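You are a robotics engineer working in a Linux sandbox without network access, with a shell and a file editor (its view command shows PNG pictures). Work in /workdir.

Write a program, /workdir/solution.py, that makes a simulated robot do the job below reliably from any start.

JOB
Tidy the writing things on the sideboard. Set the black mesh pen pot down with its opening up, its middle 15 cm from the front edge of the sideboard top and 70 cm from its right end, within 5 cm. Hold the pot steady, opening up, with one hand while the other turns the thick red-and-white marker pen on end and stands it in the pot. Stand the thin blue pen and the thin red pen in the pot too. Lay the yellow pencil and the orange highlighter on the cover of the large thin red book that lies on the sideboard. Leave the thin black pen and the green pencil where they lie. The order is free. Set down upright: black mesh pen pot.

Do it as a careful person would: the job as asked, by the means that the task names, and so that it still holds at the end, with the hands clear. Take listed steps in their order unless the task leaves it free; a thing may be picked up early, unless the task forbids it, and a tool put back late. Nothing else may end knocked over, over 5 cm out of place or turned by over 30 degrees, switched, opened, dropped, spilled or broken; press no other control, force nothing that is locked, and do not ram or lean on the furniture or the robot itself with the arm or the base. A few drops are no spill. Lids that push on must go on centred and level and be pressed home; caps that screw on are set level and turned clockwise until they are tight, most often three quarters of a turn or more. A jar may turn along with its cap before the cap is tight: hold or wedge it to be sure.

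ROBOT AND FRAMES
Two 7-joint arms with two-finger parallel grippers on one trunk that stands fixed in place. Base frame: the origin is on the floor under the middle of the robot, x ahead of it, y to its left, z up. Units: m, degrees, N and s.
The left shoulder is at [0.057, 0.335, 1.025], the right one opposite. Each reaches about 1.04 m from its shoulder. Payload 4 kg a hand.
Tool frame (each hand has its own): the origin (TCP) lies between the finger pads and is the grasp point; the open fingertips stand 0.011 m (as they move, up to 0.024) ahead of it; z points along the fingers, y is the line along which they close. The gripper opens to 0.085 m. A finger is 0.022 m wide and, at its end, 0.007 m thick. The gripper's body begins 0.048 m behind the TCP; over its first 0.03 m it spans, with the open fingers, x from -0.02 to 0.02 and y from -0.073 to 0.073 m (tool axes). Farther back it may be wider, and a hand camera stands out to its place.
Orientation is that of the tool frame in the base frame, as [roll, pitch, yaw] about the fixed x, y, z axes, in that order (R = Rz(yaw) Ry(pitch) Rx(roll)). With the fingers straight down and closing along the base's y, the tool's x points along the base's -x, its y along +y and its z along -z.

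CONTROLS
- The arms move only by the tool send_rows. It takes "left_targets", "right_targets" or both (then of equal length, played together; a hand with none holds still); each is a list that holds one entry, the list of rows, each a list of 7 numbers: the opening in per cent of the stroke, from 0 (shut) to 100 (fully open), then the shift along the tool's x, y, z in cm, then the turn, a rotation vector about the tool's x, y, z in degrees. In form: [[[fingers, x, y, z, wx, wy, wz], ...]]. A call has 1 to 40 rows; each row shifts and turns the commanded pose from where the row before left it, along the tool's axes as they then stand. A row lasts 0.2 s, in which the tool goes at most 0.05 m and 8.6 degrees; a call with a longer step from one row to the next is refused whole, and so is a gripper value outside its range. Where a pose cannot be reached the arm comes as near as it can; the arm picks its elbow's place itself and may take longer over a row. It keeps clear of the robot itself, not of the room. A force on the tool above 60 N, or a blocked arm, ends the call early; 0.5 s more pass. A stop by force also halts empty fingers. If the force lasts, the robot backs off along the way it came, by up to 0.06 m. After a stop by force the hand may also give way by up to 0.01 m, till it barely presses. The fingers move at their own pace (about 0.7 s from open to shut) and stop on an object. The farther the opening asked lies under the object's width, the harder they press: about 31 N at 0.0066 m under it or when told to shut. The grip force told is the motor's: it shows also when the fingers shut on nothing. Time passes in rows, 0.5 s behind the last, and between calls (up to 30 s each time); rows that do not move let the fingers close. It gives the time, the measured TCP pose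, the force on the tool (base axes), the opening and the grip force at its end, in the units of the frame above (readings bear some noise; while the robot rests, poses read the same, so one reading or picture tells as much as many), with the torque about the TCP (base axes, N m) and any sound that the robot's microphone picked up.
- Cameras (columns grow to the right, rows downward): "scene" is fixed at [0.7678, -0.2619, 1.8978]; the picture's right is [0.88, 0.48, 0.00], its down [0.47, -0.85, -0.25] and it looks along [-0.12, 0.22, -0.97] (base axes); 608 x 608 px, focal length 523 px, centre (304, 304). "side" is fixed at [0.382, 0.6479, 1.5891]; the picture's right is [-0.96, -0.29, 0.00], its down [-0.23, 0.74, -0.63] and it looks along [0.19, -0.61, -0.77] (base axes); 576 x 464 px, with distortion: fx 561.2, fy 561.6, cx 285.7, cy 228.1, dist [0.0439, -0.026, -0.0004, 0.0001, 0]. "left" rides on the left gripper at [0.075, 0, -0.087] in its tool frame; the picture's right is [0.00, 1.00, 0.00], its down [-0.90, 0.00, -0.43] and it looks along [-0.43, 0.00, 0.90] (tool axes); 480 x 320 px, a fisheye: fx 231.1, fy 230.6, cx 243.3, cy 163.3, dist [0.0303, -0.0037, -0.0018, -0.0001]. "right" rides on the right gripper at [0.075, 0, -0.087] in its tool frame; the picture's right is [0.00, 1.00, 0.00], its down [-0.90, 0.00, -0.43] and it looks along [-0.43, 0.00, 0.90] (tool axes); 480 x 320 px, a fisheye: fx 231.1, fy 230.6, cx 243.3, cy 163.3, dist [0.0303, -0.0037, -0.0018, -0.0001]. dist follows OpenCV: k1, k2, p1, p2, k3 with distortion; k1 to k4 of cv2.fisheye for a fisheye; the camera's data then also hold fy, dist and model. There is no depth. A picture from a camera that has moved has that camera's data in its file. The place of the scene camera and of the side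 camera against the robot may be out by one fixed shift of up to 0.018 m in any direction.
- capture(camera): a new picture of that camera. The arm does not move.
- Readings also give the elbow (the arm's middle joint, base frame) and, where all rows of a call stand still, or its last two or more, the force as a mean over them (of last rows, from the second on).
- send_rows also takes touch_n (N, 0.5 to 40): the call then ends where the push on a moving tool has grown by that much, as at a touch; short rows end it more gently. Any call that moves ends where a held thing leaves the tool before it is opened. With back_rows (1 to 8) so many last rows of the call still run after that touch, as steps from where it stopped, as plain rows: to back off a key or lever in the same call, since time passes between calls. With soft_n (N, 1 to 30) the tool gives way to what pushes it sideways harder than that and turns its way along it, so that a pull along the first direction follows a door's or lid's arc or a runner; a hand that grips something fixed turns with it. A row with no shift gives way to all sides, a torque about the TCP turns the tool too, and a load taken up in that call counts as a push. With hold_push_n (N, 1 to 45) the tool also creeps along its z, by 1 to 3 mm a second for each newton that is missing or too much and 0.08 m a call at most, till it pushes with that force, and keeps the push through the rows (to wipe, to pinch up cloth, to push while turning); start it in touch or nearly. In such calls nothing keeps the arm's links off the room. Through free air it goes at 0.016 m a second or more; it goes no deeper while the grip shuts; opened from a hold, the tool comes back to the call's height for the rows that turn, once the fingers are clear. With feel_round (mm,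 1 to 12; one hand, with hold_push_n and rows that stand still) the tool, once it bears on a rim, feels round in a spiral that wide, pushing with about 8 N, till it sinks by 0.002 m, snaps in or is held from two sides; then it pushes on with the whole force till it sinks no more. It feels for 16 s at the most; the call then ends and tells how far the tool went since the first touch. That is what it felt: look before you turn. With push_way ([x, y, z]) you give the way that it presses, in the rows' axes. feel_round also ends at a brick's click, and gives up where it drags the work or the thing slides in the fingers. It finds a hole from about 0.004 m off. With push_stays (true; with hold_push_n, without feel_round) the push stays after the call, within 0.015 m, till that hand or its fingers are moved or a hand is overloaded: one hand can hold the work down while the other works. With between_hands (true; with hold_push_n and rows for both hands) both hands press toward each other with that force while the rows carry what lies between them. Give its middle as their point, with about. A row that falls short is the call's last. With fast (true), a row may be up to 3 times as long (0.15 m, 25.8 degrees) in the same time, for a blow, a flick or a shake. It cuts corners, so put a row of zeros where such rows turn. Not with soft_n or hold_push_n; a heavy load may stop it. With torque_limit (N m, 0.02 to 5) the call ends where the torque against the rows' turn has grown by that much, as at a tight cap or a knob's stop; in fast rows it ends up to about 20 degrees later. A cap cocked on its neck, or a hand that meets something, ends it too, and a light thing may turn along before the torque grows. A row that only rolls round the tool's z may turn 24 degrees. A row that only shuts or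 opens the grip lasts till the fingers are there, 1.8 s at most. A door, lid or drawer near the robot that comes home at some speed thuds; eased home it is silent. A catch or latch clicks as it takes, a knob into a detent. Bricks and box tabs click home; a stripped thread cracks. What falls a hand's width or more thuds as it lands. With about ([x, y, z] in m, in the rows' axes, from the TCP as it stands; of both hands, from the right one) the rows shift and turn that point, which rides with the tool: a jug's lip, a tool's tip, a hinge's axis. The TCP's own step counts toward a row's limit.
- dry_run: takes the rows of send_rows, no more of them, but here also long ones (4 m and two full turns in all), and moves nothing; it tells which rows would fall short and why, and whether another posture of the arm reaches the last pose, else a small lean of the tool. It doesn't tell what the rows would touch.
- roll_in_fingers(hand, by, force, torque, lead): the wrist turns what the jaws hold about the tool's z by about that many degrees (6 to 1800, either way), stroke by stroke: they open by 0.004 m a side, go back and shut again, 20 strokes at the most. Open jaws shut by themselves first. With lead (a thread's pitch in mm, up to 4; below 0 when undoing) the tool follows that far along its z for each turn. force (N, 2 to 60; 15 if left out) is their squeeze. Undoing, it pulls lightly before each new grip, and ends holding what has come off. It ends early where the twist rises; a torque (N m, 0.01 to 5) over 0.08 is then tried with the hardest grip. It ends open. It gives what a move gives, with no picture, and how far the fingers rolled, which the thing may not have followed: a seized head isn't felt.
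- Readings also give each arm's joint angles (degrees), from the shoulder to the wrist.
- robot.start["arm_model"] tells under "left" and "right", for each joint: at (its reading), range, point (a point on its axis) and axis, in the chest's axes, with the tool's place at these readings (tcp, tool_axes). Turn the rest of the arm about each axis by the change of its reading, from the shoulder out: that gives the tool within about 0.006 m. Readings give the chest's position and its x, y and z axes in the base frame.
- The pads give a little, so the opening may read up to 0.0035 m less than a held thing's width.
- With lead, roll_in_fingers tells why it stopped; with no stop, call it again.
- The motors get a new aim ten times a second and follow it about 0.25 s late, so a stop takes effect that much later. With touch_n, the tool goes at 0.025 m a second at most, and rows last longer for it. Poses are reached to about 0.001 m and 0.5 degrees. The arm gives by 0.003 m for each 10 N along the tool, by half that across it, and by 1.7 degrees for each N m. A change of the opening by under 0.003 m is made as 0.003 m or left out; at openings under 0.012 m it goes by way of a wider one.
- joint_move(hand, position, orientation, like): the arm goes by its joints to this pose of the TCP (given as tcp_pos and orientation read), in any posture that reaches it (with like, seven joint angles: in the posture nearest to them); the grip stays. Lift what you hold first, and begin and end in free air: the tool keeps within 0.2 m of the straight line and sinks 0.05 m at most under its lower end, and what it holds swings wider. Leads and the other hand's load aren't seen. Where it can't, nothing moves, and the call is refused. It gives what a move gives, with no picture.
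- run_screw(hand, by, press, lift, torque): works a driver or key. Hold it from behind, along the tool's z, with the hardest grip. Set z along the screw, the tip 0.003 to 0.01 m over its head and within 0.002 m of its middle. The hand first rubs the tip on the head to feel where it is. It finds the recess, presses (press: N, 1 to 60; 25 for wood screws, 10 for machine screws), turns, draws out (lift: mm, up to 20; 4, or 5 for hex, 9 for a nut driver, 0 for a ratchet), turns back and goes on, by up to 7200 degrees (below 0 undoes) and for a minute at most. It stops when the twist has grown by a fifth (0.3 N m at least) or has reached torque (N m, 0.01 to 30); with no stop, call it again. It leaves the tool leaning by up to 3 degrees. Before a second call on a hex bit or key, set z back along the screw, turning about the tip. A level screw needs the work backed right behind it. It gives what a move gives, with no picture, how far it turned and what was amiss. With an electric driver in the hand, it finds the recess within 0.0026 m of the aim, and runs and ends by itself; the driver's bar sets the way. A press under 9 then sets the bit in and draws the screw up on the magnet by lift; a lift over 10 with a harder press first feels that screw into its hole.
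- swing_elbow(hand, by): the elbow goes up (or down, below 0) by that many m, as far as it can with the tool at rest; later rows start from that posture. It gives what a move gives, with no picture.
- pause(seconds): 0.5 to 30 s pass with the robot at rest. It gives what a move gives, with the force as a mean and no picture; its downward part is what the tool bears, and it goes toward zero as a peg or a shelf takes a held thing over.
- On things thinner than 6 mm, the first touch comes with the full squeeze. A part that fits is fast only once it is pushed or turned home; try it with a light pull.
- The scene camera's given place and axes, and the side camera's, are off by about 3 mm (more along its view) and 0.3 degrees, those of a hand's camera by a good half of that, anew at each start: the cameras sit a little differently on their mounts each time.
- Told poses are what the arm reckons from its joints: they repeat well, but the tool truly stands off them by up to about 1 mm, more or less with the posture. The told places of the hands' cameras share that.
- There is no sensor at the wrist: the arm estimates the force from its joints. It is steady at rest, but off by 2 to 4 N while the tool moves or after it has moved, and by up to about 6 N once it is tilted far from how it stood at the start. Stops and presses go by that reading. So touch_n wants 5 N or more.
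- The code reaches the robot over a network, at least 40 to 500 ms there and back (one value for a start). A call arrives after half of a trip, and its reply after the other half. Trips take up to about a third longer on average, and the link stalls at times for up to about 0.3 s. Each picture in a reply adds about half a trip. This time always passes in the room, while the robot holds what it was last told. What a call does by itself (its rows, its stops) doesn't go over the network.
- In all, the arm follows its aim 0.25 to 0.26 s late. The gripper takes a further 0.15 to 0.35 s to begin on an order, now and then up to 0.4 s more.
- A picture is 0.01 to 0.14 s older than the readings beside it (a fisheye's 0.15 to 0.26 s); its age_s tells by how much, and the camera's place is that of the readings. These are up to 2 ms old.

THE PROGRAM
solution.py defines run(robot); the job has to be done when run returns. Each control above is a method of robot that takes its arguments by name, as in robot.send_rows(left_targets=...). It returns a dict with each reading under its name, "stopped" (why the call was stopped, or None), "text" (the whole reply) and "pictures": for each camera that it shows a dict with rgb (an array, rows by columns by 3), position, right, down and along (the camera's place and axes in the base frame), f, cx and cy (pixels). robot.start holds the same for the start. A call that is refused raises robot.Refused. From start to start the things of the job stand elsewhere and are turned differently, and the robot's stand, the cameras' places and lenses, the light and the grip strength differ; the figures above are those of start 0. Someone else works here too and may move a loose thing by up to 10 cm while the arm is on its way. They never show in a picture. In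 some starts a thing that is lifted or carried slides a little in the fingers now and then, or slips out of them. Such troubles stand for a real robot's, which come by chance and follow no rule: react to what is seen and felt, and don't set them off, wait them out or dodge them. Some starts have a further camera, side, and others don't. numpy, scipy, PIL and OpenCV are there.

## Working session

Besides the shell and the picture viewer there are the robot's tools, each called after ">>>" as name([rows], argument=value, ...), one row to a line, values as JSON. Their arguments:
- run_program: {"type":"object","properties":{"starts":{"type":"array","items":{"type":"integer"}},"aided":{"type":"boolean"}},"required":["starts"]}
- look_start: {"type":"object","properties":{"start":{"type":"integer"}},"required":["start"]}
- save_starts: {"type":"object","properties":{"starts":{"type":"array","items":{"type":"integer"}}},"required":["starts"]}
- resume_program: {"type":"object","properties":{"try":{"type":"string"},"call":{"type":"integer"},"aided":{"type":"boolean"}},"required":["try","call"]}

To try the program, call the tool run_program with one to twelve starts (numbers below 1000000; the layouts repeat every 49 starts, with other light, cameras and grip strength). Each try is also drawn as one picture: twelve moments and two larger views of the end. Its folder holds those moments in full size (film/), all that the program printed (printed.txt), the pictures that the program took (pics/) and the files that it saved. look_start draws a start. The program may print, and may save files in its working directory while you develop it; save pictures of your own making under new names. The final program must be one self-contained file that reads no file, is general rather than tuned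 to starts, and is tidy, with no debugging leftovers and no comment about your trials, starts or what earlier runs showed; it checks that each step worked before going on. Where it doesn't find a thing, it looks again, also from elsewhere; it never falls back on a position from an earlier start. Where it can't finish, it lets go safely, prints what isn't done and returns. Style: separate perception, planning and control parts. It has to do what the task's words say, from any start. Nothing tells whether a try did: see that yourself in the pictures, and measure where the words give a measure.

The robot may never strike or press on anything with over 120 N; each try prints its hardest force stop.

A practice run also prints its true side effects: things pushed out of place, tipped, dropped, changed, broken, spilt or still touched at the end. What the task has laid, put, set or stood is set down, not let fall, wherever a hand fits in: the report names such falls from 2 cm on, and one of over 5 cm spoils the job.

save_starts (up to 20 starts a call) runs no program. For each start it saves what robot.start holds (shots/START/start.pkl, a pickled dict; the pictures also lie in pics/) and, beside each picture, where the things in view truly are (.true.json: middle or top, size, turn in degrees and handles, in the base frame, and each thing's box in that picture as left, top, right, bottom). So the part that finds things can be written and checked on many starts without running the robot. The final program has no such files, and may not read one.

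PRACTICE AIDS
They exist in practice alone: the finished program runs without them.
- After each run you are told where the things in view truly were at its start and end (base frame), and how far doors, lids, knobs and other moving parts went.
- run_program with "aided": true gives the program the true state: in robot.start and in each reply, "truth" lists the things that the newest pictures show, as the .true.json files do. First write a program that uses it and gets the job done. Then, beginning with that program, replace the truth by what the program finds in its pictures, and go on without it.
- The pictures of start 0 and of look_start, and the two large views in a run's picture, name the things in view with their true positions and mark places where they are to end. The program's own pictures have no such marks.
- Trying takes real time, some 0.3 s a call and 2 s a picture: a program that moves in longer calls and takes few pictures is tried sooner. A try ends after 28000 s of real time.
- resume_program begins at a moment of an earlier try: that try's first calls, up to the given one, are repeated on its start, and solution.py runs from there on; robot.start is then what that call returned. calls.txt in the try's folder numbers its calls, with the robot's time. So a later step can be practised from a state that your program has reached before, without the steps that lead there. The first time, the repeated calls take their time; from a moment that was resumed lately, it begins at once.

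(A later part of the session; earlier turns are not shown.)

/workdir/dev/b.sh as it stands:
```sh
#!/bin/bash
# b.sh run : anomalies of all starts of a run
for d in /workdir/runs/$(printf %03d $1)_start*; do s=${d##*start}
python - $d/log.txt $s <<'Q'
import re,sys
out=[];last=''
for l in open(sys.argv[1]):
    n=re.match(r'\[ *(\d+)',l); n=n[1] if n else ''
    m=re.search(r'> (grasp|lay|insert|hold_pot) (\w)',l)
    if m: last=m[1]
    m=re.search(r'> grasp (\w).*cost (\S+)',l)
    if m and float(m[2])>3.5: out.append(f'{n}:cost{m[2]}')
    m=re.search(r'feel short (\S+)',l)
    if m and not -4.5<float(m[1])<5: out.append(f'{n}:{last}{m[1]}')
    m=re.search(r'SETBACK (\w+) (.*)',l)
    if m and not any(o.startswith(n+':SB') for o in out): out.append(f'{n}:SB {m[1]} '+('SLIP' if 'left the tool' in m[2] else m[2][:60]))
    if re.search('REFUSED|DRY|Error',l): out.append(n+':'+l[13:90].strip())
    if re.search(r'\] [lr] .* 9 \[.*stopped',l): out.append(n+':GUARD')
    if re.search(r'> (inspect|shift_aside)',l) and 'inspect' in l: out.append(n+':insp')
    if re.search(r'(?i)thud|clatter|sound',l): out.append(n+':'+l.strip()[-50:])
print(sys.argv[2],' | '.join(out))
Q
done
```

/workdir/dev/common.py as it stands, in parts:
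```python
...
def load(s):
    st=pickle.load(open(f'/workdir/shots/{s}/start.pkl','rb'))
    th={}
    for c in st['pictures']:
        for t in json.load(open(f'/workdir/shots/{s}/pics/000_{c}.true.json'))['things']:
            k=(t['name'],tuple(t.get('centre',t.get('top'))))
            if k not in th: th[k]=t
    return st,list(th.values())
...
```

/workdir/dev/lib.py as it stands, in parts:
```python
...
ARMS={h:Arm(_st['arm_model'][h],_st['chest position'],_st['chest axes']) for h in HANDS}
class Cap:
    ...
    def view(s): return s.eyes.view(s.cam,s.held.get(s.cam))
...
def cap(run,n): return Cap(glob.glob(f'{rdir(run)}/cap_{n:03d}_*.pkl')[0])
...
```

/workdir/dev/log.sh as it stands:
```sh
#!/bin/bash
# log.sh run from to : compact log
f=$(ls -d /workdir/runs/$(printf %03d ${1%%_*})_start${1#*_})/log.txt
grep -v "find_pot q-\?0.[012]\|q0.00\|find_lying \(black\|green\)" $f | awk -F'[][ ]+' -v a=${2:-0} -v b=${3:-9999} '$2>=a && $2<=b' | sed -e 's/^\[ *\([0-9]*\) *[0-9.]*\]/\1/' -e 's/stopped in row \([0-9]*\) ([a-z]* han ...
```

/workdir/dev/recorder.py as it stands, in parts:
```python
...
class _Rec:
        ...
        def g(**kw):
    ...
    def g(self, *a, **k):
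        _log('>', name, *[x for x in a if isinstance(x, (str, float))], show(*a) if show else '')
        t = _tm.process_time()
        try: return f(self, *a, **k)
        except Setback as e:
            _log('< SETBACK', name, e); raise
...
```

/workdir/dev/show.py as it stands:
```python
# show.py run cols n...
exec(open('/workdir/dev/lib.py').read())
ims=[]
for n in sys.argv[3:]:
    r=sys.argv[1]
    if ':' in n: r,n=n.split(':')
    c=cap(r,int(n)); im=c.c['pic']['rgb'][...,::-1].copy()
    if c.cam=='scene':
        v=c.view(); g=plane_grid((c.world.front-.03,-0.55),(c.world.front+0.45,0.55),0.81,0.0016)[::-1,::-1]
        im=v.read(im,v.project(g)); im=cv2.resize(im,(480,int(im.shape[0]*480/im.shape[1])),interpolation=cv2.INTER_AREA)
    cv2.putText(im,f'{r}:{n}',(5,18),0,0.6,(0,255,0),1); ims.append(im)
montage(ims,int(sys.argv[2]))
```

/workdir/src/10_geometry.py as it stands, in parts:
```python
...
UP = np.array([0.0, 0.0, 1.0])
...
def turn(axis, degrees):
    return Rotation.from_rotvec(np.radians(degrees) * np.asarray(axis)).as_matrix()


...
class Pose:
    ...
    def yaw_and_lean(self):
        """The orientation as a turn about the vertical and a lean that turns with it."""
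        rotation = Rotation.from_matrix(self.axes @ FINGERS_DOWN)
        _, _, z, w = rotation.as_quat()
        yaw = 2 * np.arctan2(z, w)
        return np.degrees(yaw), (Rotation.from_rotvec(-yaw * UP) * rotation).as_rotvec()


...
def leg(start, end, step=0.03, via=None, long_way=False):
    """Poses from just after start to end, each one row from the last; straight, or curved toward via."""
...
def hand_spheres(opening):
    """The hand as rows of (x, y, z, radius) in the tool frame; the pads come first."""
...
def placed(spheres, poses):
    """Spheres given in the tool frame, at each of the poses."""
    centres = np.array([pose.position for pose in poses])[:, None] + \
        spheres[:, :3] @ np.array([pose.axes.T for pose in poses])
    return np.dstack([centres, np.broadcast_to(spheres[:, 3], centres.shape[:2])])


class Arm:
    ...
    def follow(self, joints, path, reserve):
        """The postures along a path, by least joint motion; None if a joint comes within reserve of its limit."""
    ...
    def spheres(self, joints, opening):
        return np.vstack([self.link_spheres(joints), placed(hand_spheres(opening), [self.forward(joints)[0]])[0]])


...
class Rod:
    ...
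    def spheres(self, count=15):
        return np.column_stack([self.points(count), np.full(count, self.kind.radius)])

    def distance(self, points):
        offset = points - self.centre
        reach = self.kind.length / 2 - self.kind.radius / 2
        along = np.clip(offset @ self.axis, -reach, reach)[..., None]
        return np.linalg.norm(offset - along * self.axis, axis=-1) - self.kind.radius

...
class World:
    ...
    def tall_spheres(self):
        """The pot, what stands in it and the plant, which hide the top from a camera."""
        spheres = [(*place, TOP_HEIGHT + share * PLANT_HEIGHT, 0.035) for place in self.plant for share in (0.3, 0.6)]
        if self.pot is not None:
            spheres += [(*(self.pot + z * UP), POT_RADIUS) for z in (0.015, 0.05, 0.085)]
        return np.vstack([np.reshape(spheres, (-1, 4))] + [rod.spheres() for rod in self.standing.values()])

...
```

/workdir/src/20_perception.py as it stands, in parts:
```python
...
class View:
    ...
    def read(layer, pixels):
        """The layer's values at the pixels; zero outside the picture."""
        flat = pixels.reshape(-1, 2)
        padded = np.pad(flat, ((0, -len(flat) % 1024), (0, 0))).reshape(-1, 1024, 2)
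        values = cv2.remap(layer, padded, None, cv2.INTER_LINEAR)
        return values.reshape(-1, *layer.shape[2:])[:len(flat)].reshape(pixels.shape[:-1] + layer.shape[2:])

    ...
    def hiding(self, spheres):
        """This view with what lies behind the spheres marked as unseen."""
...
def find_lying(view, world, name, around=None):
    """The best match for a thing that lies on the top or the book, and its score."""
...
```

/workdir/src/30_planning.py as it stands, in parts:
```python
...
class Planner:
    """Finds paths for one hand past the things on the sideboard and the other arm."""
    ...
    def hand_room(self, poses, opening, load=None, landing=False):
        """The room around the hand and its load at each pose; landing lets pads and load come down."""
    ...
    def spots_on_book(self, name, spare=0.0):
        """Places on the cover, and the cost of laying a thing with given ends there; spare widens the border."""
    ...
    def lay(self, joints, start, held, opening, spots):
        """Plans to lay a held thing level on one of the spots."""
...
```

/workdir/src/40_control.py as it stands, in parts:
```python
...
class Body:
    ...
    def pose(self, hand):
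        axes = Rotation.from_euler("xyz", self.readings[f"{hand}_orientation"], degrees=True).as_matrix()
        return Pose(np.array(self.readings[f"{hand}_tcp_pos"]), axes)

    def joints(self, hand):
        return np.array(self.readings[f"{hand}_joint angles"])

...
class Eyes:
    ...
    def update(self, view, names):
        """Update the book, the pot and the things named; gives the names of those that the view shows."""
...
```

```bash
cd /workdir && dev/b.sh 15; n=$(grep -m1 SETBACK runs/015_start181/log.txt | sed 's/^\[ *\([0-9]*\).*/\1/'); dev/log.sh 15_181 66 $((n+40)) | grep -v "L blue\|L red\|L yel\|L high" | cut -c1-150
```

```text
111 170:insert-4.5 | 178:insp | 181:insp
174 199:insp | 202:insp
181 70:hold_pot13.9 | 98:insert-18.9 | 102:SB stand the marker is not seen in the pot | 220:insp | 223:insp
191 46:SB lay the right hand has no way to go on | 192:SB stand the left hand's aim does not settle | 236:insp | 239:insp
91 98:SB stand SLIP | 217:insp | 220:insp
66 l 5 9 [0.657 0.183 0.871] w 0.0852 F [-2.7, 0.4, -1.0] q [-18 55 -8 102 -95 60 157] 
67 l 1 [0.657 0.184 0.871] w 0.08 F [-2.3, 0.2, -0.9] q [-18 55 -8 103 -95 60 157] 
68 l 13 [0.578 0.071 0.885] w 0.0796 F [-1.8, -0.7, -0.3] q [-10 53 -11 107 -91 59 159] 
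69 l 8 5 [0.578 0.07 0.885] w 0.0796 F [-1.3, -0.2, -0.3] q [-10 53 -11 108 -91 58 159] TOUCH2
70 l 8 5 [0.578 0.07 0.885] w 0.0796 F [-1.3, -0.6, 0.2] q [-10 53 -11 108 -91 58 159] TOUCH3
70 feel short 13.9
71 capture left
71 find_pot q0.60 [0.579 0.07 0.8 ] err[1 0 0] Tyaw-109 Ttilt0
71 L marker q0.54 seen0.6 [ 0.516 -0.044 0.808] b-1 d0 err[-2 -4 -1] Tyaw0 Ttilt0
72 l 1 [0.578 0.071 0.885] w 0.0852 F [-0.9, 0.1, 0.0] q [-10 53 -11 107 -90 59 158] 
73 l 2 9 [0.579 0.071 0.871] w 0.0852 F [-1.1, -0.1, 0.4] q [-10 55 -11 107 -91 59 160] 
74 l 1 [0.578 0.071 0.871] w 0.0796 F [-1.7, -1.3, 0.7] q [-10 55 -11 107 -91 59 160] 
75 > pick right marker 
76 r 36 [ 0.437 -0.033 0.905] w 0.0331 F [-0.1, -0.3, 1.0] q [ 19 31 -40 105 48 50 92] 
77 capture right
77 find_pot q0.32 [0.573 0.073 0.8 ] err[-5 3 0] Tyaw-109 Ttilt0
77 L marker q0.91 seen1.0 [ 0.515 -0.04 0.808] b-0 d0 err[-3 0 -1] Tyaw0 Ttilt0
79 r 3 [ 0.434 -0.039 0.907] w 0.0331 F [0.2, 0.1, 0.8] q [ 17 30 -41 107 47 49 95] 
80 r 3 9 [ 0.45 -0.039 0.858] w 0.0331 F [-0.8, -1.4, -0.3] q [ 19 36 -37 108 55 43 89] 
81 capture right
81 L marker q0.79 seen1.0 [ 0.516 -0.041 0.808] b-0 d0 err[-2 -1 -1] Tyaw0 Ttilt0
81 > grasp right cost 0.0 open 0.033 held [-0.047 0. 0.033] [-0.951 0. 0.309] roll 0
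82 r 2 9 [ 0.456 -0.039 0.836] w 0.0331 F [-0.3, -0.9, 0.4] q [ 20 38 -35 109 58 41 86] 
83 r 7 5 [ 0.461 -0.038 0.825] w 0.0331 F [-2.0, 0.2, 1.9] q [ 20 39 -34 109 60 40 85] TOUCH7
83 feel short -0.2
84 r 1 [ 0.462 -0.04 0.825] w 0.0331 F [-2.1, 0.1, 1.1] q [ 20 39 -34 109 60 39 85] 
85 r 1 [ 0.461 -0.04 0.826] w 0.0168 F [-0.7, -1.8, 1.5] q [ 20 39 -34 109 60 39 85] 
86 r 5 [ 0.447 -0.039 0.865] w 0.0168 F [-0.2, -1.1, 1.8] q [ 19 35 -38 108 54 44 89] 
86 > stand right 
88 r 26 [0.562 0.042 1.046] w 0.0168 F [0.0, -0.7, -0.1] q [ 19 26 -22 83 4 43 10] 
89 capture right
89 find_pot q0.34 [0.579 0.071 0.8 ] err[1 1 0] Tyaw-109 Ttilt0
89 find_held q0.30 moved 2 marker [0.546 0.024 0.993] b-132 d-49 err[-19 -23 22] Tyaw-132 Ttilt80 prior err[-19 -23 23] Tyaw-132 Ttilt80
91 r 3 [0.561 0.041 1.045] w 0.0168 F [0.9, -0.2, 0.6] q [ 19 26 -22 82 4 44 10] 
93 r 8 [0.602 0.086 1.044] w 0.0168 F [-1.2, -0.1, 0.2] q [ 7 30 -34 104 1 -8 18] 
94 capture right
94 find_held q0.31 moved 3 marker [0.606 0.091 0.987] b-131 d-79 err[-23 -28 5] Tyaw48 Ttilt110 prior err[-24 -29 5] Tyaw48 Ttilt110
96 r 3 [0.602 0.087 1.046] w 0.0168 F [-0.5, -0.3, 0.2] q [ 7 30 -34 104 1 -7 18] 
96 > insert right 
97 r 10 9 [0.588 0.072 0.955] w 0.0168 F [1.2, 0.2, 1.9] q [ 8 39 -32 113 4 -25 20] 
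98 r 16 5 [0.583 0.065 0.911] w 0.0168 F [1.1, -1.2, 3.0] q [ 8 44 -31 116 6 -32 21] 
98 feel short -18.9
99 capture right
99 find_held q0.41 moved 64 marker [0.605 0.09 0.855] b49 d-71 err[-35 -37 -51] Tyaw45 Ttilt177 prior err[-54 -58 -52] Tyaw45 Ttilt177
100 r 1 [0.582 0.065 0.909] w 0.0316 F [-0.1, 0.8, 0.0] q [ 8 44 -31 116 6 -32 21] 
101 r 15 [0.562 0.043 1.045] w 0.0316 F [0.1, -0.7, 0.4] q [ 17 27 -25 82 7 44 8] 
102 capture right
102 find_pot q0.50 [0.578 0.07 0.8 ] err[0 0 0] Tyaw-109 Ttilt0
102 < SETBACK stand the marker is not seen in the pot
102 < SETBACK stand_marker the marker is not seen in the pot
103 r 15 [ 0.339 -0.35 1.1 ] w 0.0316 F [-0.8, -0.5, 1.0] q [ -7 -5 -2 101 0 83 5] 
104 r 1 [ 0.339 -0.35 1.1 ] w 0.0404 F [-0.8, -0.8, 1.0] q [ -6 -5 -2 101 0 83 5] 
104 > release_pot 
105 l 1 [0.578 0.07 0.871] w 0.0852 F [-1.3, -1.0, 0.8] q [-10 55 -11 107 -91 59 160] 
106 l 11 [0.555 0.157 0.919] w 0.0852 F [-1.0, -0.5, -0.5] q [-20 47 -8 109 -80 66 154] 
107 capture left
107 find_pot q1.02 [0.579 0.071 0.8 ] err[1 1 0] Tyaw-109 Ttilt0
108 l 23 [0.341 0.35 1.101] w 0.0852 F [-0.1, -1.1, -0.1] q [-23 -4 -17 100 -1 84 6] 
109 l 1 [0.341 0.35 1.1 ] w 0.0404 F [-0.2, -1.1, 0.0] q [-23 -4 -17 100 -1 84 6] 
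110 capture scene
110 find_pot q0.77 [0.58 0.072 0.8 ] err[2 2 0] Tyaw-109 Ttilt0
110 L marker q0.99 seen1.0 [0.698 0.078 0.808] b47 d0 err[ 3 0 -1] Tyaw46 Ttilt144
110 > stand_marker marker 4.2 
111 > hold_pot right 
112 r 21 [ 0.532 -0.011 0.918] w 0.0852 F [0.7, 0.7, 1.6] q [ 36 47 34 129 -128 83 157] 
113 capture right
113 find_pot q0.90 [0.578 0.071 0.8 ] err[0 1 0] Tyaw-109 Ttilt0
113 L marker q0.99 seen1.0 [0.697 0.075 0.808] b46 d0 err[ 2 -3 -1] Tyaw46 Ttilt144
115 r 3 [ 0.532 -0.01 0.918] w 0.0852 F [0.4, 1.0, 2.3] q [ 36 47 34 130 -128 83 157] 
116 r 6 9 [0.552 0.027 0.888] w 0.0852 F [-0.5, 0.6, -0.5] q [ 39 52 31 124 -134 81 156] 
117 capture right
117 find_pot q0.88 [0.577 0.07 0.8 ] err[-1 0 0] Tyaw-109 Ttilt0
117 L marker q0.84 seen0.8 [0.699 0.075 0.808] b48 d0 err[ 4 -3 -1] Tyaw46 Ttilt144
118 r 5 9 [0.576 0.068 0.872] w 0.0852 F [0.5, 0.7, 1.0] q [ 42 55 29 117 -138 75 153] 
119 r 1 [0.577 0.068 0.872] w 0.0785 F [0.4, 0.3, 1.3] q [ 42 55 29 116 -138 76 153] 
120 capture right
120 find_pot q0.68 [0.579 0.071 0.8 ] err[1 1 0] Tyaw-109 Ttilt0
120 L marker q0.74 seen0.8 [0.698 0.074 0.808] b48 d0 err[ 3 -4 -1] Tyaw46 Ttilt144
121 > pick left marker 
122 l 19 [0.739 0.143 0.907] w 0.0404 F [-0.1, -0.1, -0.7] q [ 6 71 -12 13 -8 98 -71] 
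123 capture left
123 find_pot q0.33 [0.58 0.081 0.8 ] err[ 2 11 0] Tyaw-109 Ttilt0
123 L marker q0.86 seen1.0 [0.698 0.081 0.808] b47 d0 err[ 3 3 -1] Tyaw46 Ttilt144
125 l 3 [0.738 0.151 0.907] w 0.0404 F [-0.4, 0.1, -1.9] q [ 5 69 -12 18 -8 94 -71] 
126 l 3 9 [0.735 0.135 0.861] w 0.0404 F [0.7, -0.3, 1.0] q [ 6 68 -12 27 -8 85 -71] 
127 capture left
127 L marker q0.69 seen1.0 [0.697 0.081 0.808] b47 d0 err[ 2 3 -1] Tyaw46 Ttilt144
127 > grasp left cost 3.1 open 0.040 held [-0.047 0. 0.035] [ 0.951 0. -0.309] roll 5
128 l 2 9 [0.733 0.128 0.837] w 0.0404 F [0.8, 1.1, 1.1] q [ 6 69 -12 30 -8 82 -71] 
129 l 7 5 [0.732 0.124 0.827] w 0.0404 F [-1.3, -0.2, 0.8] q [ 6 70 -12 30 -8 82 -71] TOUCH7
129 feel short 0.1
130 l 1 [0.732 0.123 0.827] w 0.0404 F [-1.0, -0.5, 0.2] q [ 6 70 -12 30 -8 81 -71] 
131 l 1 [0.732 0.124 0.827] w 0.018 F [1.2, -0.3, 1.4] q [ 6 70 -12 30 -8 81 -71] 
132 l 5 [0.735 0.137 0.866] w 0.018 F [-1.5, -0.8, -0.9] q [ 6 69 -12 26 -8 87 -71] 
132 > stand left 
134 l 28 [0.549 0.104 1.047] w 0.018 F [-1.2, 0.9, -2.0] q [-15 20 -42 96 0 42 26] 
135 capture left
135 find_pot q0.48 [0.579 0.07 0.8 ] err[1 0 0] Tyaw-109 Ttilt0
135 find_held q0.76 moved 4 marker [0.532 0.123 0.99 ] b-48 d49 err[ 2 -2 1] Tyaw-47 Ttilt106 prior err[ 3 -4 5] Tyaw-47 Ttilt106
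137 l 3 [0.549 0.103 1.05 ] w 0.018 F [-1.6, 1.3, -1.7] q [-14 20 -42 95 1 43 25] 
139 l 8 [0.589 0.059 1.05 ] w 0.018 F [-1.0, -0.7, -1.3] q [-34 34 -66 114 -9 -3 45] 
140 capture left
140 find_held q0.71 moved 1 marker [0.592 0.055 0.987] b-48 d78 err[ 1 -1 1] Tyaw-48 Ttilt95 prior err[ 1 -1 2] Tyaw-48 Ttilt95
142 l 3 [0.589 0.059 1.05 ] w 0.018 F [-2.8, -0.4, -1.5] q [-34 34 -66 114 -8 -4 45] 
142 > insert left 
```

```bash
cd /workdir && export OMP_NUM_THREADS=1 && python dev/show.py 15_181 3 89 94 99 102 135 140
```

```text
(no output)
```

View /workdir/dev/m0.png

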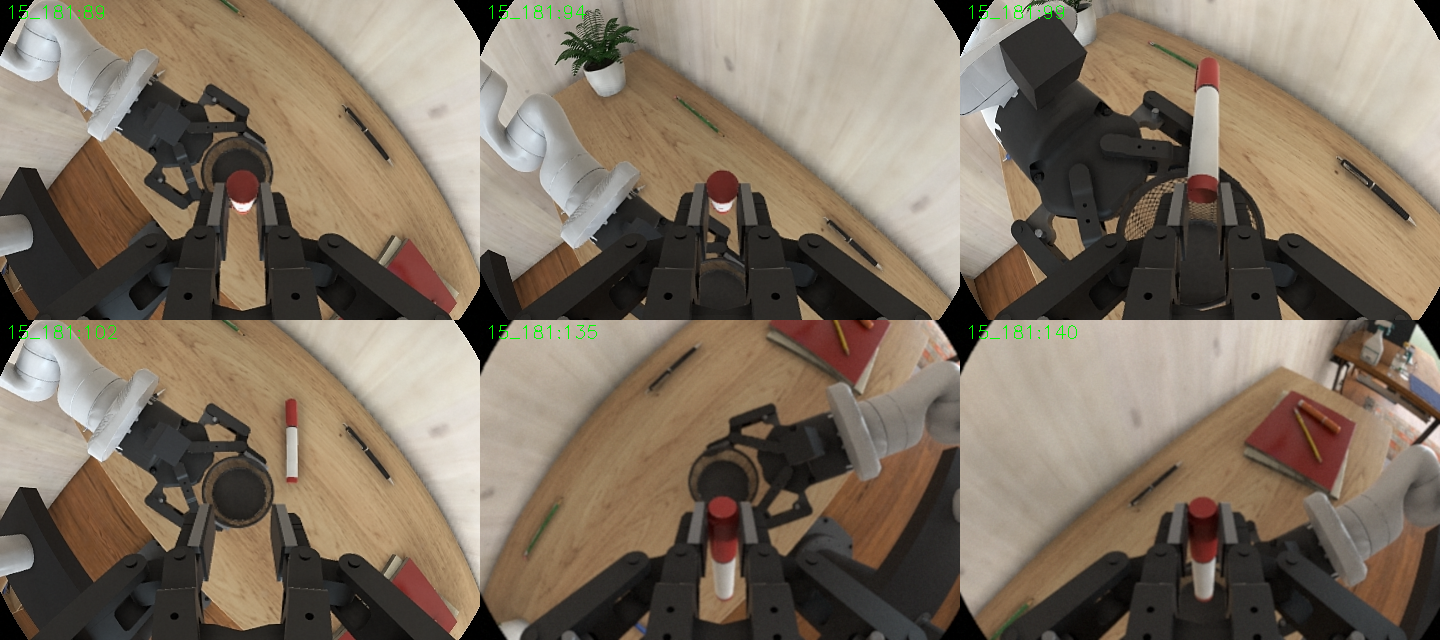

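```bash
cd /workdir && cat dev/evheld.py; dev/log.sh 15_191 40 50 | grep -v "L blue\|L red\|L yel\|L mark" | cut -c1-150;  dev/log.sh 15_191 170 196 | grep -v "L yel\|L high" | cut -c1-170; dev/log.sh 15_91 92 106 | grep -v "L yel\|L high\|L blue\|L red" | cut -c1-170
```

```text
exec(open('/workdir/dev/lib.py').read())
def true_rod(c,name,near):
    t=c.true(name,near.centre)
    return t
IM=[]
for rid in sys.argv[1:]:
  for c in caps(rid):
    if not c.held: chain=None
    if c.cam not in c.held or 'look_with_load' not in c.stack: continue
    h=chain or c.held[c.cam]; tool=c.body.pose(c.cam); v=c.view()
    r,q=find_held(v,tool,h); t=c.true(h.name,h.to_base(tool).centre)
    chain=r if q>=HELD_FOUND else h
    if t is None: continue
    T=tool.to_tool(np.array(t['centre']))
    def e(r):
        d=r.axis*-np.sign(r.axis[0]); x=1000*(r.centre-T); return f"al{x@d:4.0f} ac{x@np.cross(LEFTWARD,d):4.0f}"
    n=c.f.split('cap_')[1][:3]
    if abs((r.centre-T)@r.axis)>0.0045 and 'pencil' not in h.name or r.offset_from(h)>0.004: print(rid,n,h.name[:6].ljust(6),'capdir' if h.axis[0]<0 else '      ','prior',e(h),'| found',e(r),f'q{q:.2f} dang{np.degrees(np.arcsin(np.cross(h.axis,r.axis)[1])):4.0f}  Ttilt{t["tilt"]} est{np.degrees(np.arcsin(r.to_base(tool).axis[2])):.0f}')
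    if abs((r.centre-T)@r.axis)>0.006:
        im=v.rgb[...,::-1].copy(); im=cv2.resize(im,None,fx=2,fy=2)
        for rod,col,s in ((r,(0,255,0),1),(Rod(r.name,T,r.axis),(255,255,0),-1)):
            for _,a,b in r.kind.bands: draw(im,v,tool.to_base(rod.centre+np.array([[a],[b]])*rod.axis+s*0.008*LEFTWARD+r.kind.radius*np.cross(LEFTWARD,rod.axis*-np.sign(rod.axis[0]))*-1),col,2)
        im=im[100:,380:600]; cv2.putText(im,f'{rid}:{n}',(2,14),0,0.5,(0,255,255),1); IM.append(im)
if IM: montage(IM[:14],7)
40 r 3 9 [ 0.614 -0.092 0.858] w 0.0331 F [0.1, 0.5, 1.4] q [ 14 51 -19 66 16 66 -2] 
41 capture right
41 L highlighter q0.91 seen1.0 [ 0.613 -0.093 0.808] b-149 d0 err[3 0 0] Tyaw-146 Ttilt0
41 > grasp right cost 0.0 open 0.033 held [0. 0. 0.014] [-1. 0. 0.] roll 0
42 r 2 9 [ 0.613 -0.093 0.835] w 0.0331 F [-0.4, -0.6, 1.0] q [ 14 52 -19 67 16 63 -2] 
43 r 7 5 [ 0.613 -0.093 0.824] w 0.0331 F [-0.2, -0.3, 2.1] q [ 14 53 -18 68 17 62 -2] TOUCH6
43 feel short 1.3
44 r 1 [ 0.613 -0.093 0.824] w 0.0331 F [0.1, -0.3, 1.8] q [ 14 53 -18 68 17 62 -2] 
45 r 1 [ 0.613 -0.092 0.825] w 0.0155 F [-0.4, 0.7, 3.6] q [ 14 53 -19 68 17 62 -2] 
46 r 4 [ 0.613 -0.093 0.863] w 0.0155 F [1.1, -0.4, -0.7] q [ 14 50 -19 65 16 67 -1] 
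46 > lay right 
46 < SETBACK lay the right hand has no way to go on
46 < SETBACK lay_on_book the right hand has no way to go on
46 > put_down right 
46 > lay right 
48 r 5 [ 0.569 -0.115 0.841] w 0.0155 F [0.5, -1.0, 0.0] q [ 12 46 -19 80 16 57 -3] 
49 capture right
49 find_held q0.74 moved 0 highlighter [ 0.569 -0.115 0.827] b-148 d-0 err[3 1 2] Tyaw-148 Ttilt0 prior err[3 1 2] Tyaw-148 Ttilt0
170 l 3 [0.629 0.3 0.907] w 0.0259 F [-1.7, -1.1, -0.8] q [ 2 57 -2 42 1 99 -4] 
171 l 3 9 [0.613 0.299 0.86 ] w 0.0259 F [1.7, -0.3, -1.1] q [ 2 57 -2 52 1 90 -4] 
172 capture left
172 L red pen q0.85 seen1.0 [0.55 0.299 0.805] b1 d0 err[0 3 0] Tyaw0 Ttilt0
172 > grasp left cost 0.0 open 0.026 held [-0.043 -0. 0.036] [ 0.951 -0. -0.309] roll 0
173 l 2 9 [0.606 0.298 0.838] w 0.0259 F [0.2, 1.1, 0.2] q [ 2 57 -2 56 1 85 -4] 
174 l 7 5 [0.603 0.299 0.826] w 0.0259 F [-1.0, -1.6, -0.8] q [ 2 57 -2 58 1 83 -4] TOUCH7
174 feel short 0.2
175 l 1 [0.602 0.299 0.827] w 0.0259 F [-0.7, -1.8, -1.6] q [ 2 57 -2 58 1 83 -4] 
176 l 1 [0.603 0.299 0.827] w 0.0086 F [-0.7, -1.8, -1.8] q [ 2 57 -2 58 1 83 -4] 
177 l 5 [0.615 0.299 0.866] w 0.0086 F [-1.4, -0.3, -3.9] q [ 2 57 -2 51 1 91 -3] 
177 > stand left 
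179 l 14 [0.508 0.091 1.044] w 0.0086 F [-0.2, -0.1, 0.4] q [ -2 7 -27 117 -18 17 27] 
180 capture left
180 find_pot q0.51 [0.58 0.065 0.8 ] err[1 1 0] Tyaw-105 Ttilt0
180 find_held q0.69 moved 1 red pen [0.502 0.096 0.989] b-36 d60 err[1 1 2] Tyaw-35 Ttilt60 prior err[0 1 2] Tyaw-35 Ttilt60
180 find_standing q0.70 marker [0.584 0.083 0.869] b-108 d-69 err[ 3 1 -1] Tyaw-116 Ttilt71
180 find_standing q0.75 blue pen [0.605 0.049 0.877] b-29 d84 err[1 1 2] Tyaw-35 Ttilt86
182 l 7 [0.503 0.11 1.045] w 0.0086 F [-0.6, -3.7, 0.8] q [-19 10 -38 110 -22 32 62] 
183 capture left
183 find_pot q0.63 [0.58 0.064 0.8 ] err[1 0 0] Tyaw-105 Ttilt0
183 find_held q0.66 moved 0 red pen [0.504 0.125 0.992] b-71 d53 err[1 0 2] Tyaw-71 Ttilt54 prior err[1 0 2] Tyaw-71 Ttilt54
183 find_standing q0.60 marker [0.583 0.084 0.87 ] b-116 d-71 err[2 2 0] Tyaw-116 Ttilt71
183 find_standing q0.76 blue pen [0.604 0.049 0.877] b-29 d84 err[0 1 2] Tyaw-35 Ttilt86
185 l 7 [0.508 0.091 1.045] w 0.0086 F [0.9, -0.8, -0.6] q [ -4 7 -30 116 -16 18 26] 
186 capture left
186 find_pot q0.51 [0.58 0.066 0.8 ] err[1 2 0] Tyaw-105 Ttilt0
186 find_held q0.66 moved 0 red pen [0.502 0.095 0.99 ] b-36 d60 err[1 0 2] Tyaw-36 Ttilt59 prior err[1 0 1] Tyaw-36 Ttilt59
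186 find_standing q0.76 marker [0.584 0.083 0.869] b-110 d-69 err[ 3 1 -1] Tyaw-116 Ttilt71
186 find_standing q0.75 blue pen [0.605 0.049 0.877] b-35 d84 err[1 1 2] Tyaw-35 Ttilt86
188 l 6 [0.518 0.144 1.044] w 0.0086 F [0.0, -0.8, 0.1] q [-42 20 -56 108 -28 36 71] 
189 capture left
189 find_pot q0.66 [0.58 0.065 0.8 ] err[1 1 0] Tyaw-105 Ttilt0
189 find_held q0.64 moved 0 red pen [0.514 0.15 0.989] b-60 d60 err[1 0 2] Tyaw-60 Ttilt60 prior err[1 0 2] Tyaw-60 Ttilt60
189 find_standing q0.59 marker [0.583 0.082 0.869] b-116 d-69 err[ 2 0 -1] Tyaw-116 Ttilt71
189 find_standing q0.75 blue pen [0.604 0.049 0.877] b-31 d84 err[0 1 2] Tyaw-35 Ttilt86
191 l 12 [0.499 0.042 1.045] w 0.0086 F [0.8, 0.9, -1.4] q [ 60 14 12 107 46 40 -80] 
192 capture left
192 find_pot q0.55 [0.579 0.066 0.8 ] err[0 2 0] Tyaw-105 Ttilt0
192 find_held q0.65 moved 0 red pen [0.492 0.042 0.989] b-0 d60 err[1 1 1] Tyaw-1 Ttilt59 prior err[0 1 1] Tyaw-1 Ttilt59
192 find_standing q0.85 marker [0.583 0.083 0.869] b-115 d-70 err[ 2 1 -1] Tyaw-116 Ttilt71
192 find_standing q0.73 blue pen [0.606 0.05 0.877] b-73 d84 err[2 2 2] Tyaw-35 Ttilt86
192 < SETBACK stand the left hand's aim does not settle
192 < SETBACK stand_pen the left hand's aim does not settle
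192 > put_down left 
192 > lay left 
194 l 14 [0.591 0.246 0.845] w 0.0086 F [1.1, 0.2, -2.4] q [ 7 55 -2 58 -1 84 -7] 
195 capture left
195 find_held q0.57 moved 1 red pen [0.539 0.247 0.824] b-0 d0 err[1 1 0] Tyaw-1 Ttilt1 prior err[1 1 0] Tyaw-1 Ttilt1
92 r 2 9 [ 0.569 -0.085 0.837] w 0.0329 F [0.5, 0.5, 0.6] q [ 8 45 -37 96 55 44 106] 
93 r 7 5 [ 0.574 -0.086 0.825] w 0.0329 F [0.2, 1.1, 1.7] q [ 8 46 -36 96 56 43 105] TOUCH6
93 feel short -0.2
94 r 1 [ 0.574 -0.086 0.825] w 0.0329 F [0.2, 0.7, 1.3] q [ 8 46 -36 96 56 43 105] 
95 r 1 [ 0.573 -0.086 0.826] w 0.0168 F [-0.8, 1.3, 2.7] q [ 8 46 -36 96 57 43 104] 
96 r 5 [ 0.56 -0.086 0.864] w 0.0168 F [0.0, -1.2, -0.3] q [ 7 41 -39 97 53 46 107] 
96 > stand right 
98 r 24 [ 0.609 -0.055 0.946] w 0.0 F [-0.1, -1.5, -0.6] q [ 11 52 -36 52 24 83 86] stopped in row 12 (right hand): the held thing left the tool; the commanded pose is no
98 < SETBACK stand stopped in row 12 (right hand): the held thing left the tool; the commanded pose is now the measured one
98 < SETBACK stand_marker stopped in row 12 (right hand): the held thing left the tool; the commanded pose is now the measured one
98 > put_down right 
99 r 25 [ 0.34 -0.35 1.1 ] w 0.0 F [0.3, 0.8, 0.5] q [-17 -4 -12 100 -1 84 6] 
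100 r 1 [ 0.34 -0.35 1.1 ] w 0.0401 F [0.7, 0.4, 0.3] q [-17 -4 -12 100 -1 84 5] 
100 > release_pot 
101 l 1 [0.678 0.017 0.872] w 0.0852 F [1.3, -2.4, 3.5] q [-31 88 -77 99 -40 -11 127] 
102 l 11 [0.632 0.094 0.92 ] w 0.0852 F [2.1, -1.4, 3.0] q [-43 79 -76 110 -41 -6 123] 
103 capture left
103 find_pot q0.99 [0.68 0.014 0.8 ] err[ 1 -1 0] Tyaw-6 Ttilt0
104 l 21 [0.34 0.35 1.101] w 0.0852 F [0.8, 0.6, 2.6] q [-31 -4 -24 100 -2 84 7] 
105 l 1 [0.34 0.35 1.101] w 0.0401 F [0.5, 0.1, 2.2] q [-31 -4 -24 100 -2 84 7] 
106 capture scene
106 find_pot q0.68 [0.681 0.018 0.8 ] err[2 3 0] Tyaw-6 Ttilt0
106 L marker q0.89 seen1.0 [ 0.612 -0.064 0.808] b-50 d0 err[ 3 4 -1] Tyaw-48 Ttilt0
106 > stand_marker marker 4.2 
```

```bash
cd /workdir && export OMP_NUM_THREADS=1 && cat > /tmp/t1.py <<'Q'
exec(open('/workdir/dev/lib.py').read())
c=cap('15_191',41); c2=cap('15_191',49)
w=c2.world; held=c2.held['right']; arm=ARMS['right']
print(w.lying['yellow pencil'], w.book)
c.eyes.update(c.view(),['highlighter','yellow pencil','marker']); print(c.world.lying['yellow pencil'])
q0=c.body.joints('right'); p0=c.body.pose('right')
start=Pose(np.array([0.613,-0.093,0.863]),p0.axes); q=arm.follow(q0,leg(p0,start),1)[-1]
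pl=Planner(c.body.arms['right'],w,c.body.spheres('left'),2)
orig=pl.route
def route(j,s,g,o,l=None):
    r=orig(j,s,g,o,l); print('route',g.position,round(g.yaw_and_lean()[0]),r is not None, pl.hand_room([s,g],o,l)); return r
pl.route=route
for spare in (0,0.014):
  for op in (0.031,0.033):
    print(spare,op,next(pl.lay(q,start,held,op,pl.spots_on_book('highlighter',spare)),None) is not None)
Q
python /tmp/t1.py
```

```text
Rod(name='yellow pencil', centre=array([ 0.659, -0.347,  0.826]), axis=array([ 0.196, -0.981,  0.   ])) Book(centre=array([ 0.632, -0.351,  0.822]), axis=array([-0.069,  0.998,  0.   ]))
Rod(name='yellow pencil', centre=array([ 0.659, -0.347,  0.826]), axis=array([ 0.196, -0.981,  0.   ]))
0 0.031 False
0 0.033 False
0.014 0.031 False
0.014 0.033 False
```

```bash
cd /workdir && export OMP_NUM_THREADS=1 && cat >> /tmp/t1.py <<'Q'
oh=pl.hand_room; R=[]
def hr(p,o,l=None,landing=False):
    r=oh(p,o,l,landing); R.append((p[0].position,p[0].yaw_and_lean()[0],r)); return r
pl.hand_room=hr
next(pl.lay(q,start,held,0.031,pl.spots_on_book('highlighter')),None)
print(len(R),held)
for x in sorted(R,key=lambda x:-x[2].min())[:5]: print(x)
pl.hand_room=oh
p=Pose(np.array([0.605,-0.373,R[0][0][2]]),turn(UP,28)@start.axes)
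sp=placed(hand_spheres(0.031),[p])[0]; print(pl.hand_room([p],0.031,held.spheres(),True), (sp[:,2]-sp[:,3]).min(), (sp[24:,2]-sp[24:,3]).min())
Q
python /tmp/t1.py | tail -8
```

```text
0.014 0.033 False
600 Rod(name='highlighter', centre=array([0.   , 0.   , 0.014]), axis=array([-1.,  0.,  0.]))
(array([ 0.689, -0.307,  0.845]), np.float64(91.6), array([0.006, 0.033]))
(array([ 0.69 , -0.327,  0.845]), np.float64(91.6), array([0.004, 0.032]))
(array([ 0.634, -0.391,  0.845]), np.float64(91.6), array([0.003, 0.032]))
(array([ 0.569, -0.315,  0.845]), np.float64(91.6), array([0.002, 0.03 ]))
(array([ 0.691, -0.347,  0.845]), np.float64(91.6), array([0.002, 0.031]))
[-0.012] 0.821464705882353 0.831764705882353
```

```bash
cd /workdir && export OMP_NUM_THREADS=1 && cat >> /tmp/t1.py <<'Q'
print('====')
for n,r in w.lying.items(): print(r)
print(w.plant.shape, w.pot)
sp=placed(np.vstack([hand_spheres(0.031),held.spheres()]),[p])[0]
for n,r in w.lying.items(): print(n,(r.distance(sp[:,:3])-sp[:,3]).min(), np.argmin(r.distance(sp[:,:3])-sp[:,3]),len(sp))
print(w.plant[w.plant[:,1]<0.3])
Q
python /tmp/t1.py | sed -n '/====/,$p'
```

```text
====
Rod(name='marker', centre=array([ 0.527, -0.021,  0.808]), axis=array([ 1.   , -0.027,  0.   ]))
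Rod(name='blue pen', centre=array([0.521, 0.367, 0.805]), axis=array([1.   , 0.007, 0.   ]))
Rod(name='red pen', centre=array([0.551, 0.298, 0.805]), axis=array([1.   , 0.011, 0.   ]))
Rod(name='black pen', centre=array([ 0.6  , -0.333,  0.827]), axis=array([-0.163, -0.987,  0.   ]))
Rod(name='green pencil', centre=array([0.781, 0.365, 0.804]), axis=array([ 0.003, -1.   ,  0.   ]))
Rod(name='yellow pencil', centre=array([ 0.659, -0.347,  0.826]), axis=array([ 0.196, -0.981,  0.   ]))
(61, 2) [0.671 0.196 0.8  ]
marker 0.285076530098271 69 84
blue pen 0.6634297409948932 60 84
red pen 0.5947605363478434 60 84
black pen -0.00957752870984056 79 84
green pencil 0.5928124389795422 60 84
yellow pencil 0.0055435561174050525 69 84
[]
```

```bash
cd /workdir && export OMP_NUM_THREADS=1 && grep "find_lying black" runs/015_start191/log.txt | head -14 | cut -c1-170; cat > dev/evfalse.py <<'Q'
import pickle,glob,sys,numpy as np
N={'marker':'marker pen'}
for d in sorted(glob.glob('/workdir/runs/0*_start*')):
    if int(d.split('/')[-1][:3])<int(sys.argv[1]): continue
    out={}
    fs=sorted(glob.glob(d+'/cap_*.pkl'),key=lambda f:int(f.split('cap_')[1].split('_')[0]))
    cs=[pickle.load(open(f,'rb')) for f in fs]
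    ref={}
    for c in cs:
        for t in c['truth'] or []:
            if 'centre' in t and t['name'] in('pen','pencil') and abs(t['yaw']+90)<0.5 and t['centre'][2]<0.81:
                top=[x for x in c['truth'] if x['name']=='sideboard top']
                if top and t['centre'][0]-top[0]['top'][0]>0.13: ref.setdefault('black pen' if t['name']=='pen' else 'green pencil',np.array(t['centre']))
    for f,c in zip(fs,cs):
        n=int(f.split('cap_')[1].split('_')[0])
        if 'survey' in c['stack']: continue
        for name in('black pen','green pencil'):
            r=c['world']['lying'].get(name)
            if r is None: out.setdefault(name+' missing',[]).append(n)
            elif name in ref and np.linalg.norm(r[0]-ref[name])>0.025: out.setdefault(name+' at '+str(np.round(r[0],2)),[]).append(n)
    if out: print(d.split('/')[-1],{k:(v[0],v[-1],len(v)) for k,v in out.items()})
Q
python dev/evfalse.py 10
```

```text
[  8   26.3]     find_lying black pen q0.68 seen1.0 black pen [ 0.799 -0.012  0.805] b-91 d0 err[ 249 -308    0] Tyaw0 Ttilt0
[  8   26.3]     find_lying black pen q0.68 seen1.0 black pen [ 0.8   -0.011  0.805] b89 d0 err[ 250 -307    0] Tyaw0 Ttilt0
[  9   26.3]     find_lying black pen q0.78 seen1.0 black pen [ 0.811 -0.006  0.805] b90 d0 err[ 261 -302    0] Tyaw0 Ttilt0
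[ 10   26.3]     find_lying black pen q0.80 seen1.0 black pen [ 0.801 -0.013  0.805] b-91 d0 err[ 251 -309    0] Tyaw0 Ttilt0
[ 13   35.5]     find_lying black pen q0.80 seen1.0 black pen [ 0.799 -0.011  0.805] b-91 d0 err[2 3 0] Tyaw-90 Ttilt0
[ 17   40.3]     find_lying black pen q0.54 seen0.5 black pen [ 0.801 -0.01   0.805] b-92 d0 err[4 4 0] Tyaw-90 Ttilt0
[ 34   65.8]     find_lying black pen q0.78 seen1.0 black pen [ 0.801 -0.008  0.805] b89 d0 err[ 251 -304    0] Tyaw0 Ttilt0
[ 37   72.1]     find_lying black pen q0.52 seen0.9 black pen [ 0.652 -0.207  0.805] b-169 d0 err[-145 -193    0] Tyaw-90 Ttilt0
[ 41   77.3]     find_lying black pen q0.98 seen1.0 black pen [ 0.6   -0.333  0.827] b-99 d0 err[-197 -319   22] Tyaw-90 Ttilt0
[ 49   87.2]     find_lying black pen q0.52 seen1.0 black pen [ 0.648 -0.207  0.805] b11 d0 err[-149 -193    0] Tyaw-90 Ttilt0
[ 55   94.9]     find_lying black pen q1.00 seen0.9 black pen [ 0.539 -0.367  0.827] b82 d0 err[-258 -353   22] Tyaw-90 Ttilt0
[ 58  100.4]     find_lying black pen q0.79 seen1.0 black pen [ 0.801 -0.013  0.805] b89 d0 err[ 251 -309    0] Tyaw0 Ttilt0
[ 61  106.3]     find_lying black pen q0.48 seen1.0 black pen [ 0.651 -0.207  0.805] b-169 d0 err[-146 -193    0] Tyaw-90 Ttilt0
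[ 65  111.3]     find_lying black pen q1.00 seen1.0 black pen [ 0.551 -0.349  0.827] b79 d0 err[-246 -335   22] Tyaw-90 Ttilt0
010_start1 {'black pen at [ 0.65 -0.2   0.8 ]': (97, 180, 20)}
010_start11 {'black pen at [0.79 0.   0.8 ]': (114, 124, 3)}
011_start56 {'black pen at [0.54 0.41 0.8 ]': (16, 16, 1)}
011_start58 {'black pen at [0.53 0.22 0.8 ]': (16, 16, 1)}
012_start112 {'black pen at [ 0.65 -0.16  0.8 ]': (25, 25, 1)}
012_start113 {'black pen at [0.48 0.23 0.8 ]': (10, 10, 1)}
013_start166 {'black pen missing': (10, 10, 1), 'black pen at [ 0.76 -0.2   0.8 ]': (41, 49, 2), 'black pen at [ 0.76 -0.36  0.82]': (55, 55, 1), 'black pen at [ 0.77 -0.37  0.82]': (59, 59, 1)}
013_start179 {'black pen at [ 0.65 -0.25  0.8 ]': (75, 85, 3)}
014_start181 {'black pen at [ 0.65 -0.21  0.8 ]': (41, 41, 1), 'black pen at [ 0.54 -0.18  0.8 ]': (49, 58, 3)}
014_start182 {'black pen at [ 0.79 -0.22  0.8 ]': (41, 41, 1)}
014_start190 {'black pen at [0.58 0.09 0.8 ]': (49, 58, 3)}
014_start191 {'black pen at [ 0.64 -0.21  0.8 ]': (41, 41, 1), 'black pen at [ 0.6  -0.34  0.83]': (49, 49, 1), 'black pen at [ 0.56 -0.33  0.83]': (55, 55, 1), 'black pen at [ 0.52 -0.47  0.8 ]': (58, 58, 1), 'black pen at [ 0.65 -0.21  0.8 ]': (65, 65, 1), 'black pen at [ 0.55 -0.34  0.83]': (73, 73, 1), 'black pen at [ 0.67 -0.54  0.82]': (79, 79, 1), 'black pen at [ 0.69 -0.62  0.8 ]': (82, 82, 1)}
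015_start181 {'black pen at [ 0.65 -0.21  0.8 ]': (41, 41, 1), 'black pen at [ 0.44 -0.3   0.8 ]': (49, 49, 1), 'black pen at [ 0.49 -0.12  0.8 ]': (55, 58, 2), 'black pen at [ 0.82 -0.21  0.8 ]': (127, 158, 7)}
015_start191 {'black pen at [ 0.65 -0.21  0.8 ]': (41, 65, 3), 'black pen at [ 0.6  -0.33  0.83]': (49, 49, 1), 'black pen at [ 0.54 -0.37  0.83]': (58, 58, 1), 'black pen at [ 0.55 -0.35  0.83]': (73, 73, 1), 'black pen at [ 0.71 -0.47  0.83]': (79, 79, 1), 'black pen at [ 0.79 -0.62  0.8 ]': (82, 82, 1)}
015_start91 {'black pen at [0.9 0.1 0.8]': (55, 72, 4)}
```

```bash
cd /workdir && export OMP_NUM_THREADS=1 && cat > dev/evblack.py <<'Q'
exec(open('/workdir/dev/lib.py').read())
if os.environ.get('PATCH'): exec(os.environ['PATCH'])
Q=[]
for d in sorted(glob.glob('/workdir/runs/01[0-5]_start*')):
    fs=sorted(glob.glob(d+'/cap_*scene.pkl'))[1:]
    out=[]
    for f in fs[::2]:
        c=Cap(f); w=c.world; v=c.view().hiding(w.tall_spheres())
        for name in ('black pen','green pencil'):
            r,q=find_lying(v,w,name)
            ok=r is not None and abs(r.centre[0]-(w.back-(0.05 if name=='black pen' else 0.068)))<0.015 and abs(r.axis[1])>0.98
            Q.append((name,q,ok))
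            if not ok or q<0.5: out.append(f"{f.split('cap_')[1][:3]} {name[:2]} q{q:.2f} {'ok' if ok else None if r is None else r.centre}")
    if out: print(d.split('/')[-1],out,flush=True)
for n in ('black pen','green pencil'): print(n,np.percentile([q for m,q,ok in Q if m==n and ok],[0,5,50]),sum(not ok for m,q,ok in Q if m==n),len(Q)//2)
Q
time python dev/evblack.py
```

```text
010_start1 ['010 bl q0.47 ok', '058 bl q0.42 ok', '105 bl q0.43 ok', '105 gr q0.50 ok', '147 bl q0.43 ok', '223 bl q0.42 ok']
011_start85 ['135 bl q0.67 [ 0.88  -0.026  0.805]', '197 bl q0.66 [ 0.88  -0.026  0.805]']
012_start106 ['010 gr q0.47 ok', '058 gr q0.47 ok', '136 bl q0.84 [ 0.83  -0.027  0.805]', '136 gr q0.47 ok']
012_start110 ['010 bl q0.74 [ 0.815 -0.023  0.805]', '058 bl q0.75 [ 0.815 -0.023  0.805]', '136 bl q0.73 [ 0.815 -0.023  0.805]']
012_start111 ['010 bl q0.74 [ 0.826 -0.027  0.805]', '059 bl q0.74 [ 0.826 -0.027  0.805]', '139 bl q0.73 [ 0.826 -0.026  0.805]', '183 bl q0.73 [ 0.826 -0.027  0.805]']
013_start168 ['010 bl q0.65 [ 0.869 -0.078  0.805]', '058 bl q0.64 [ 0.869 -0.079  0.805]', '140 bl q0.63 [ 0.87  -0.077  0.805]', '176 bl q0.62 [ 0.87  -0.077  0.805]']
013_start170 ['010 bl q0.64 [ 0.828 -0.075  0.805]', '060 bl q0.65 [ 0.828 -0.075  0.805]', '141 bl q0.65 [ 0.827 -0.074  0.805]']
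013_start177 ['016 bl q0.73 [ 0.909 -0.024  0.805]', '056 bl q0.73 [ 0.909 -0.025  0.805]', '128 bl q0.72 [ 0.909 -0.023  0.805]', '193 bl q0.71 [ 0.909 -0.027  0.805]']
013_start179 ['010 gr q0.42 ok', '058 gr q0.42 ok', '130 gr q0.41 ok', '197 gr q0.42 ok']
014_start182 ['010 bl q0.71 [ 0.866 -0.023  0.805]', '058 bl q0.69 [ 0.866 -0.023  0.805]', '136 bl q0.69 [ 0.866 -0.027  0.805]']
014_start190 ['010 bl q0.71 [ 0.781 -0.027  0.805]', '058 bl q0.69 [ 0.78  -0.024  0.805]', '136 bl q0.71 [ 0.781 -0.022  0.805]']
014_start193 ['010 bl q0.75 [0.827 0.025 0.805]', '067 bl q0.75 [0.827 0.025 0.805]', '145 bl q0.74 [0.827 0.025 0.805]']
015_start111 ['010 bl q0.74 [ 0.825 -0.026  0.805]', '059 bl q0.74 [ 0.825 -0.027  0.805]', '146 bl q0.73 [ 0.826 -0.026  0.805]']
black pen [0.424 0.564 0.715] 33 182
green pencil [0.415 0.509 0.786] 0 182
real	0m43.099s
user	0m42.436s
sys	0m1.825s
```

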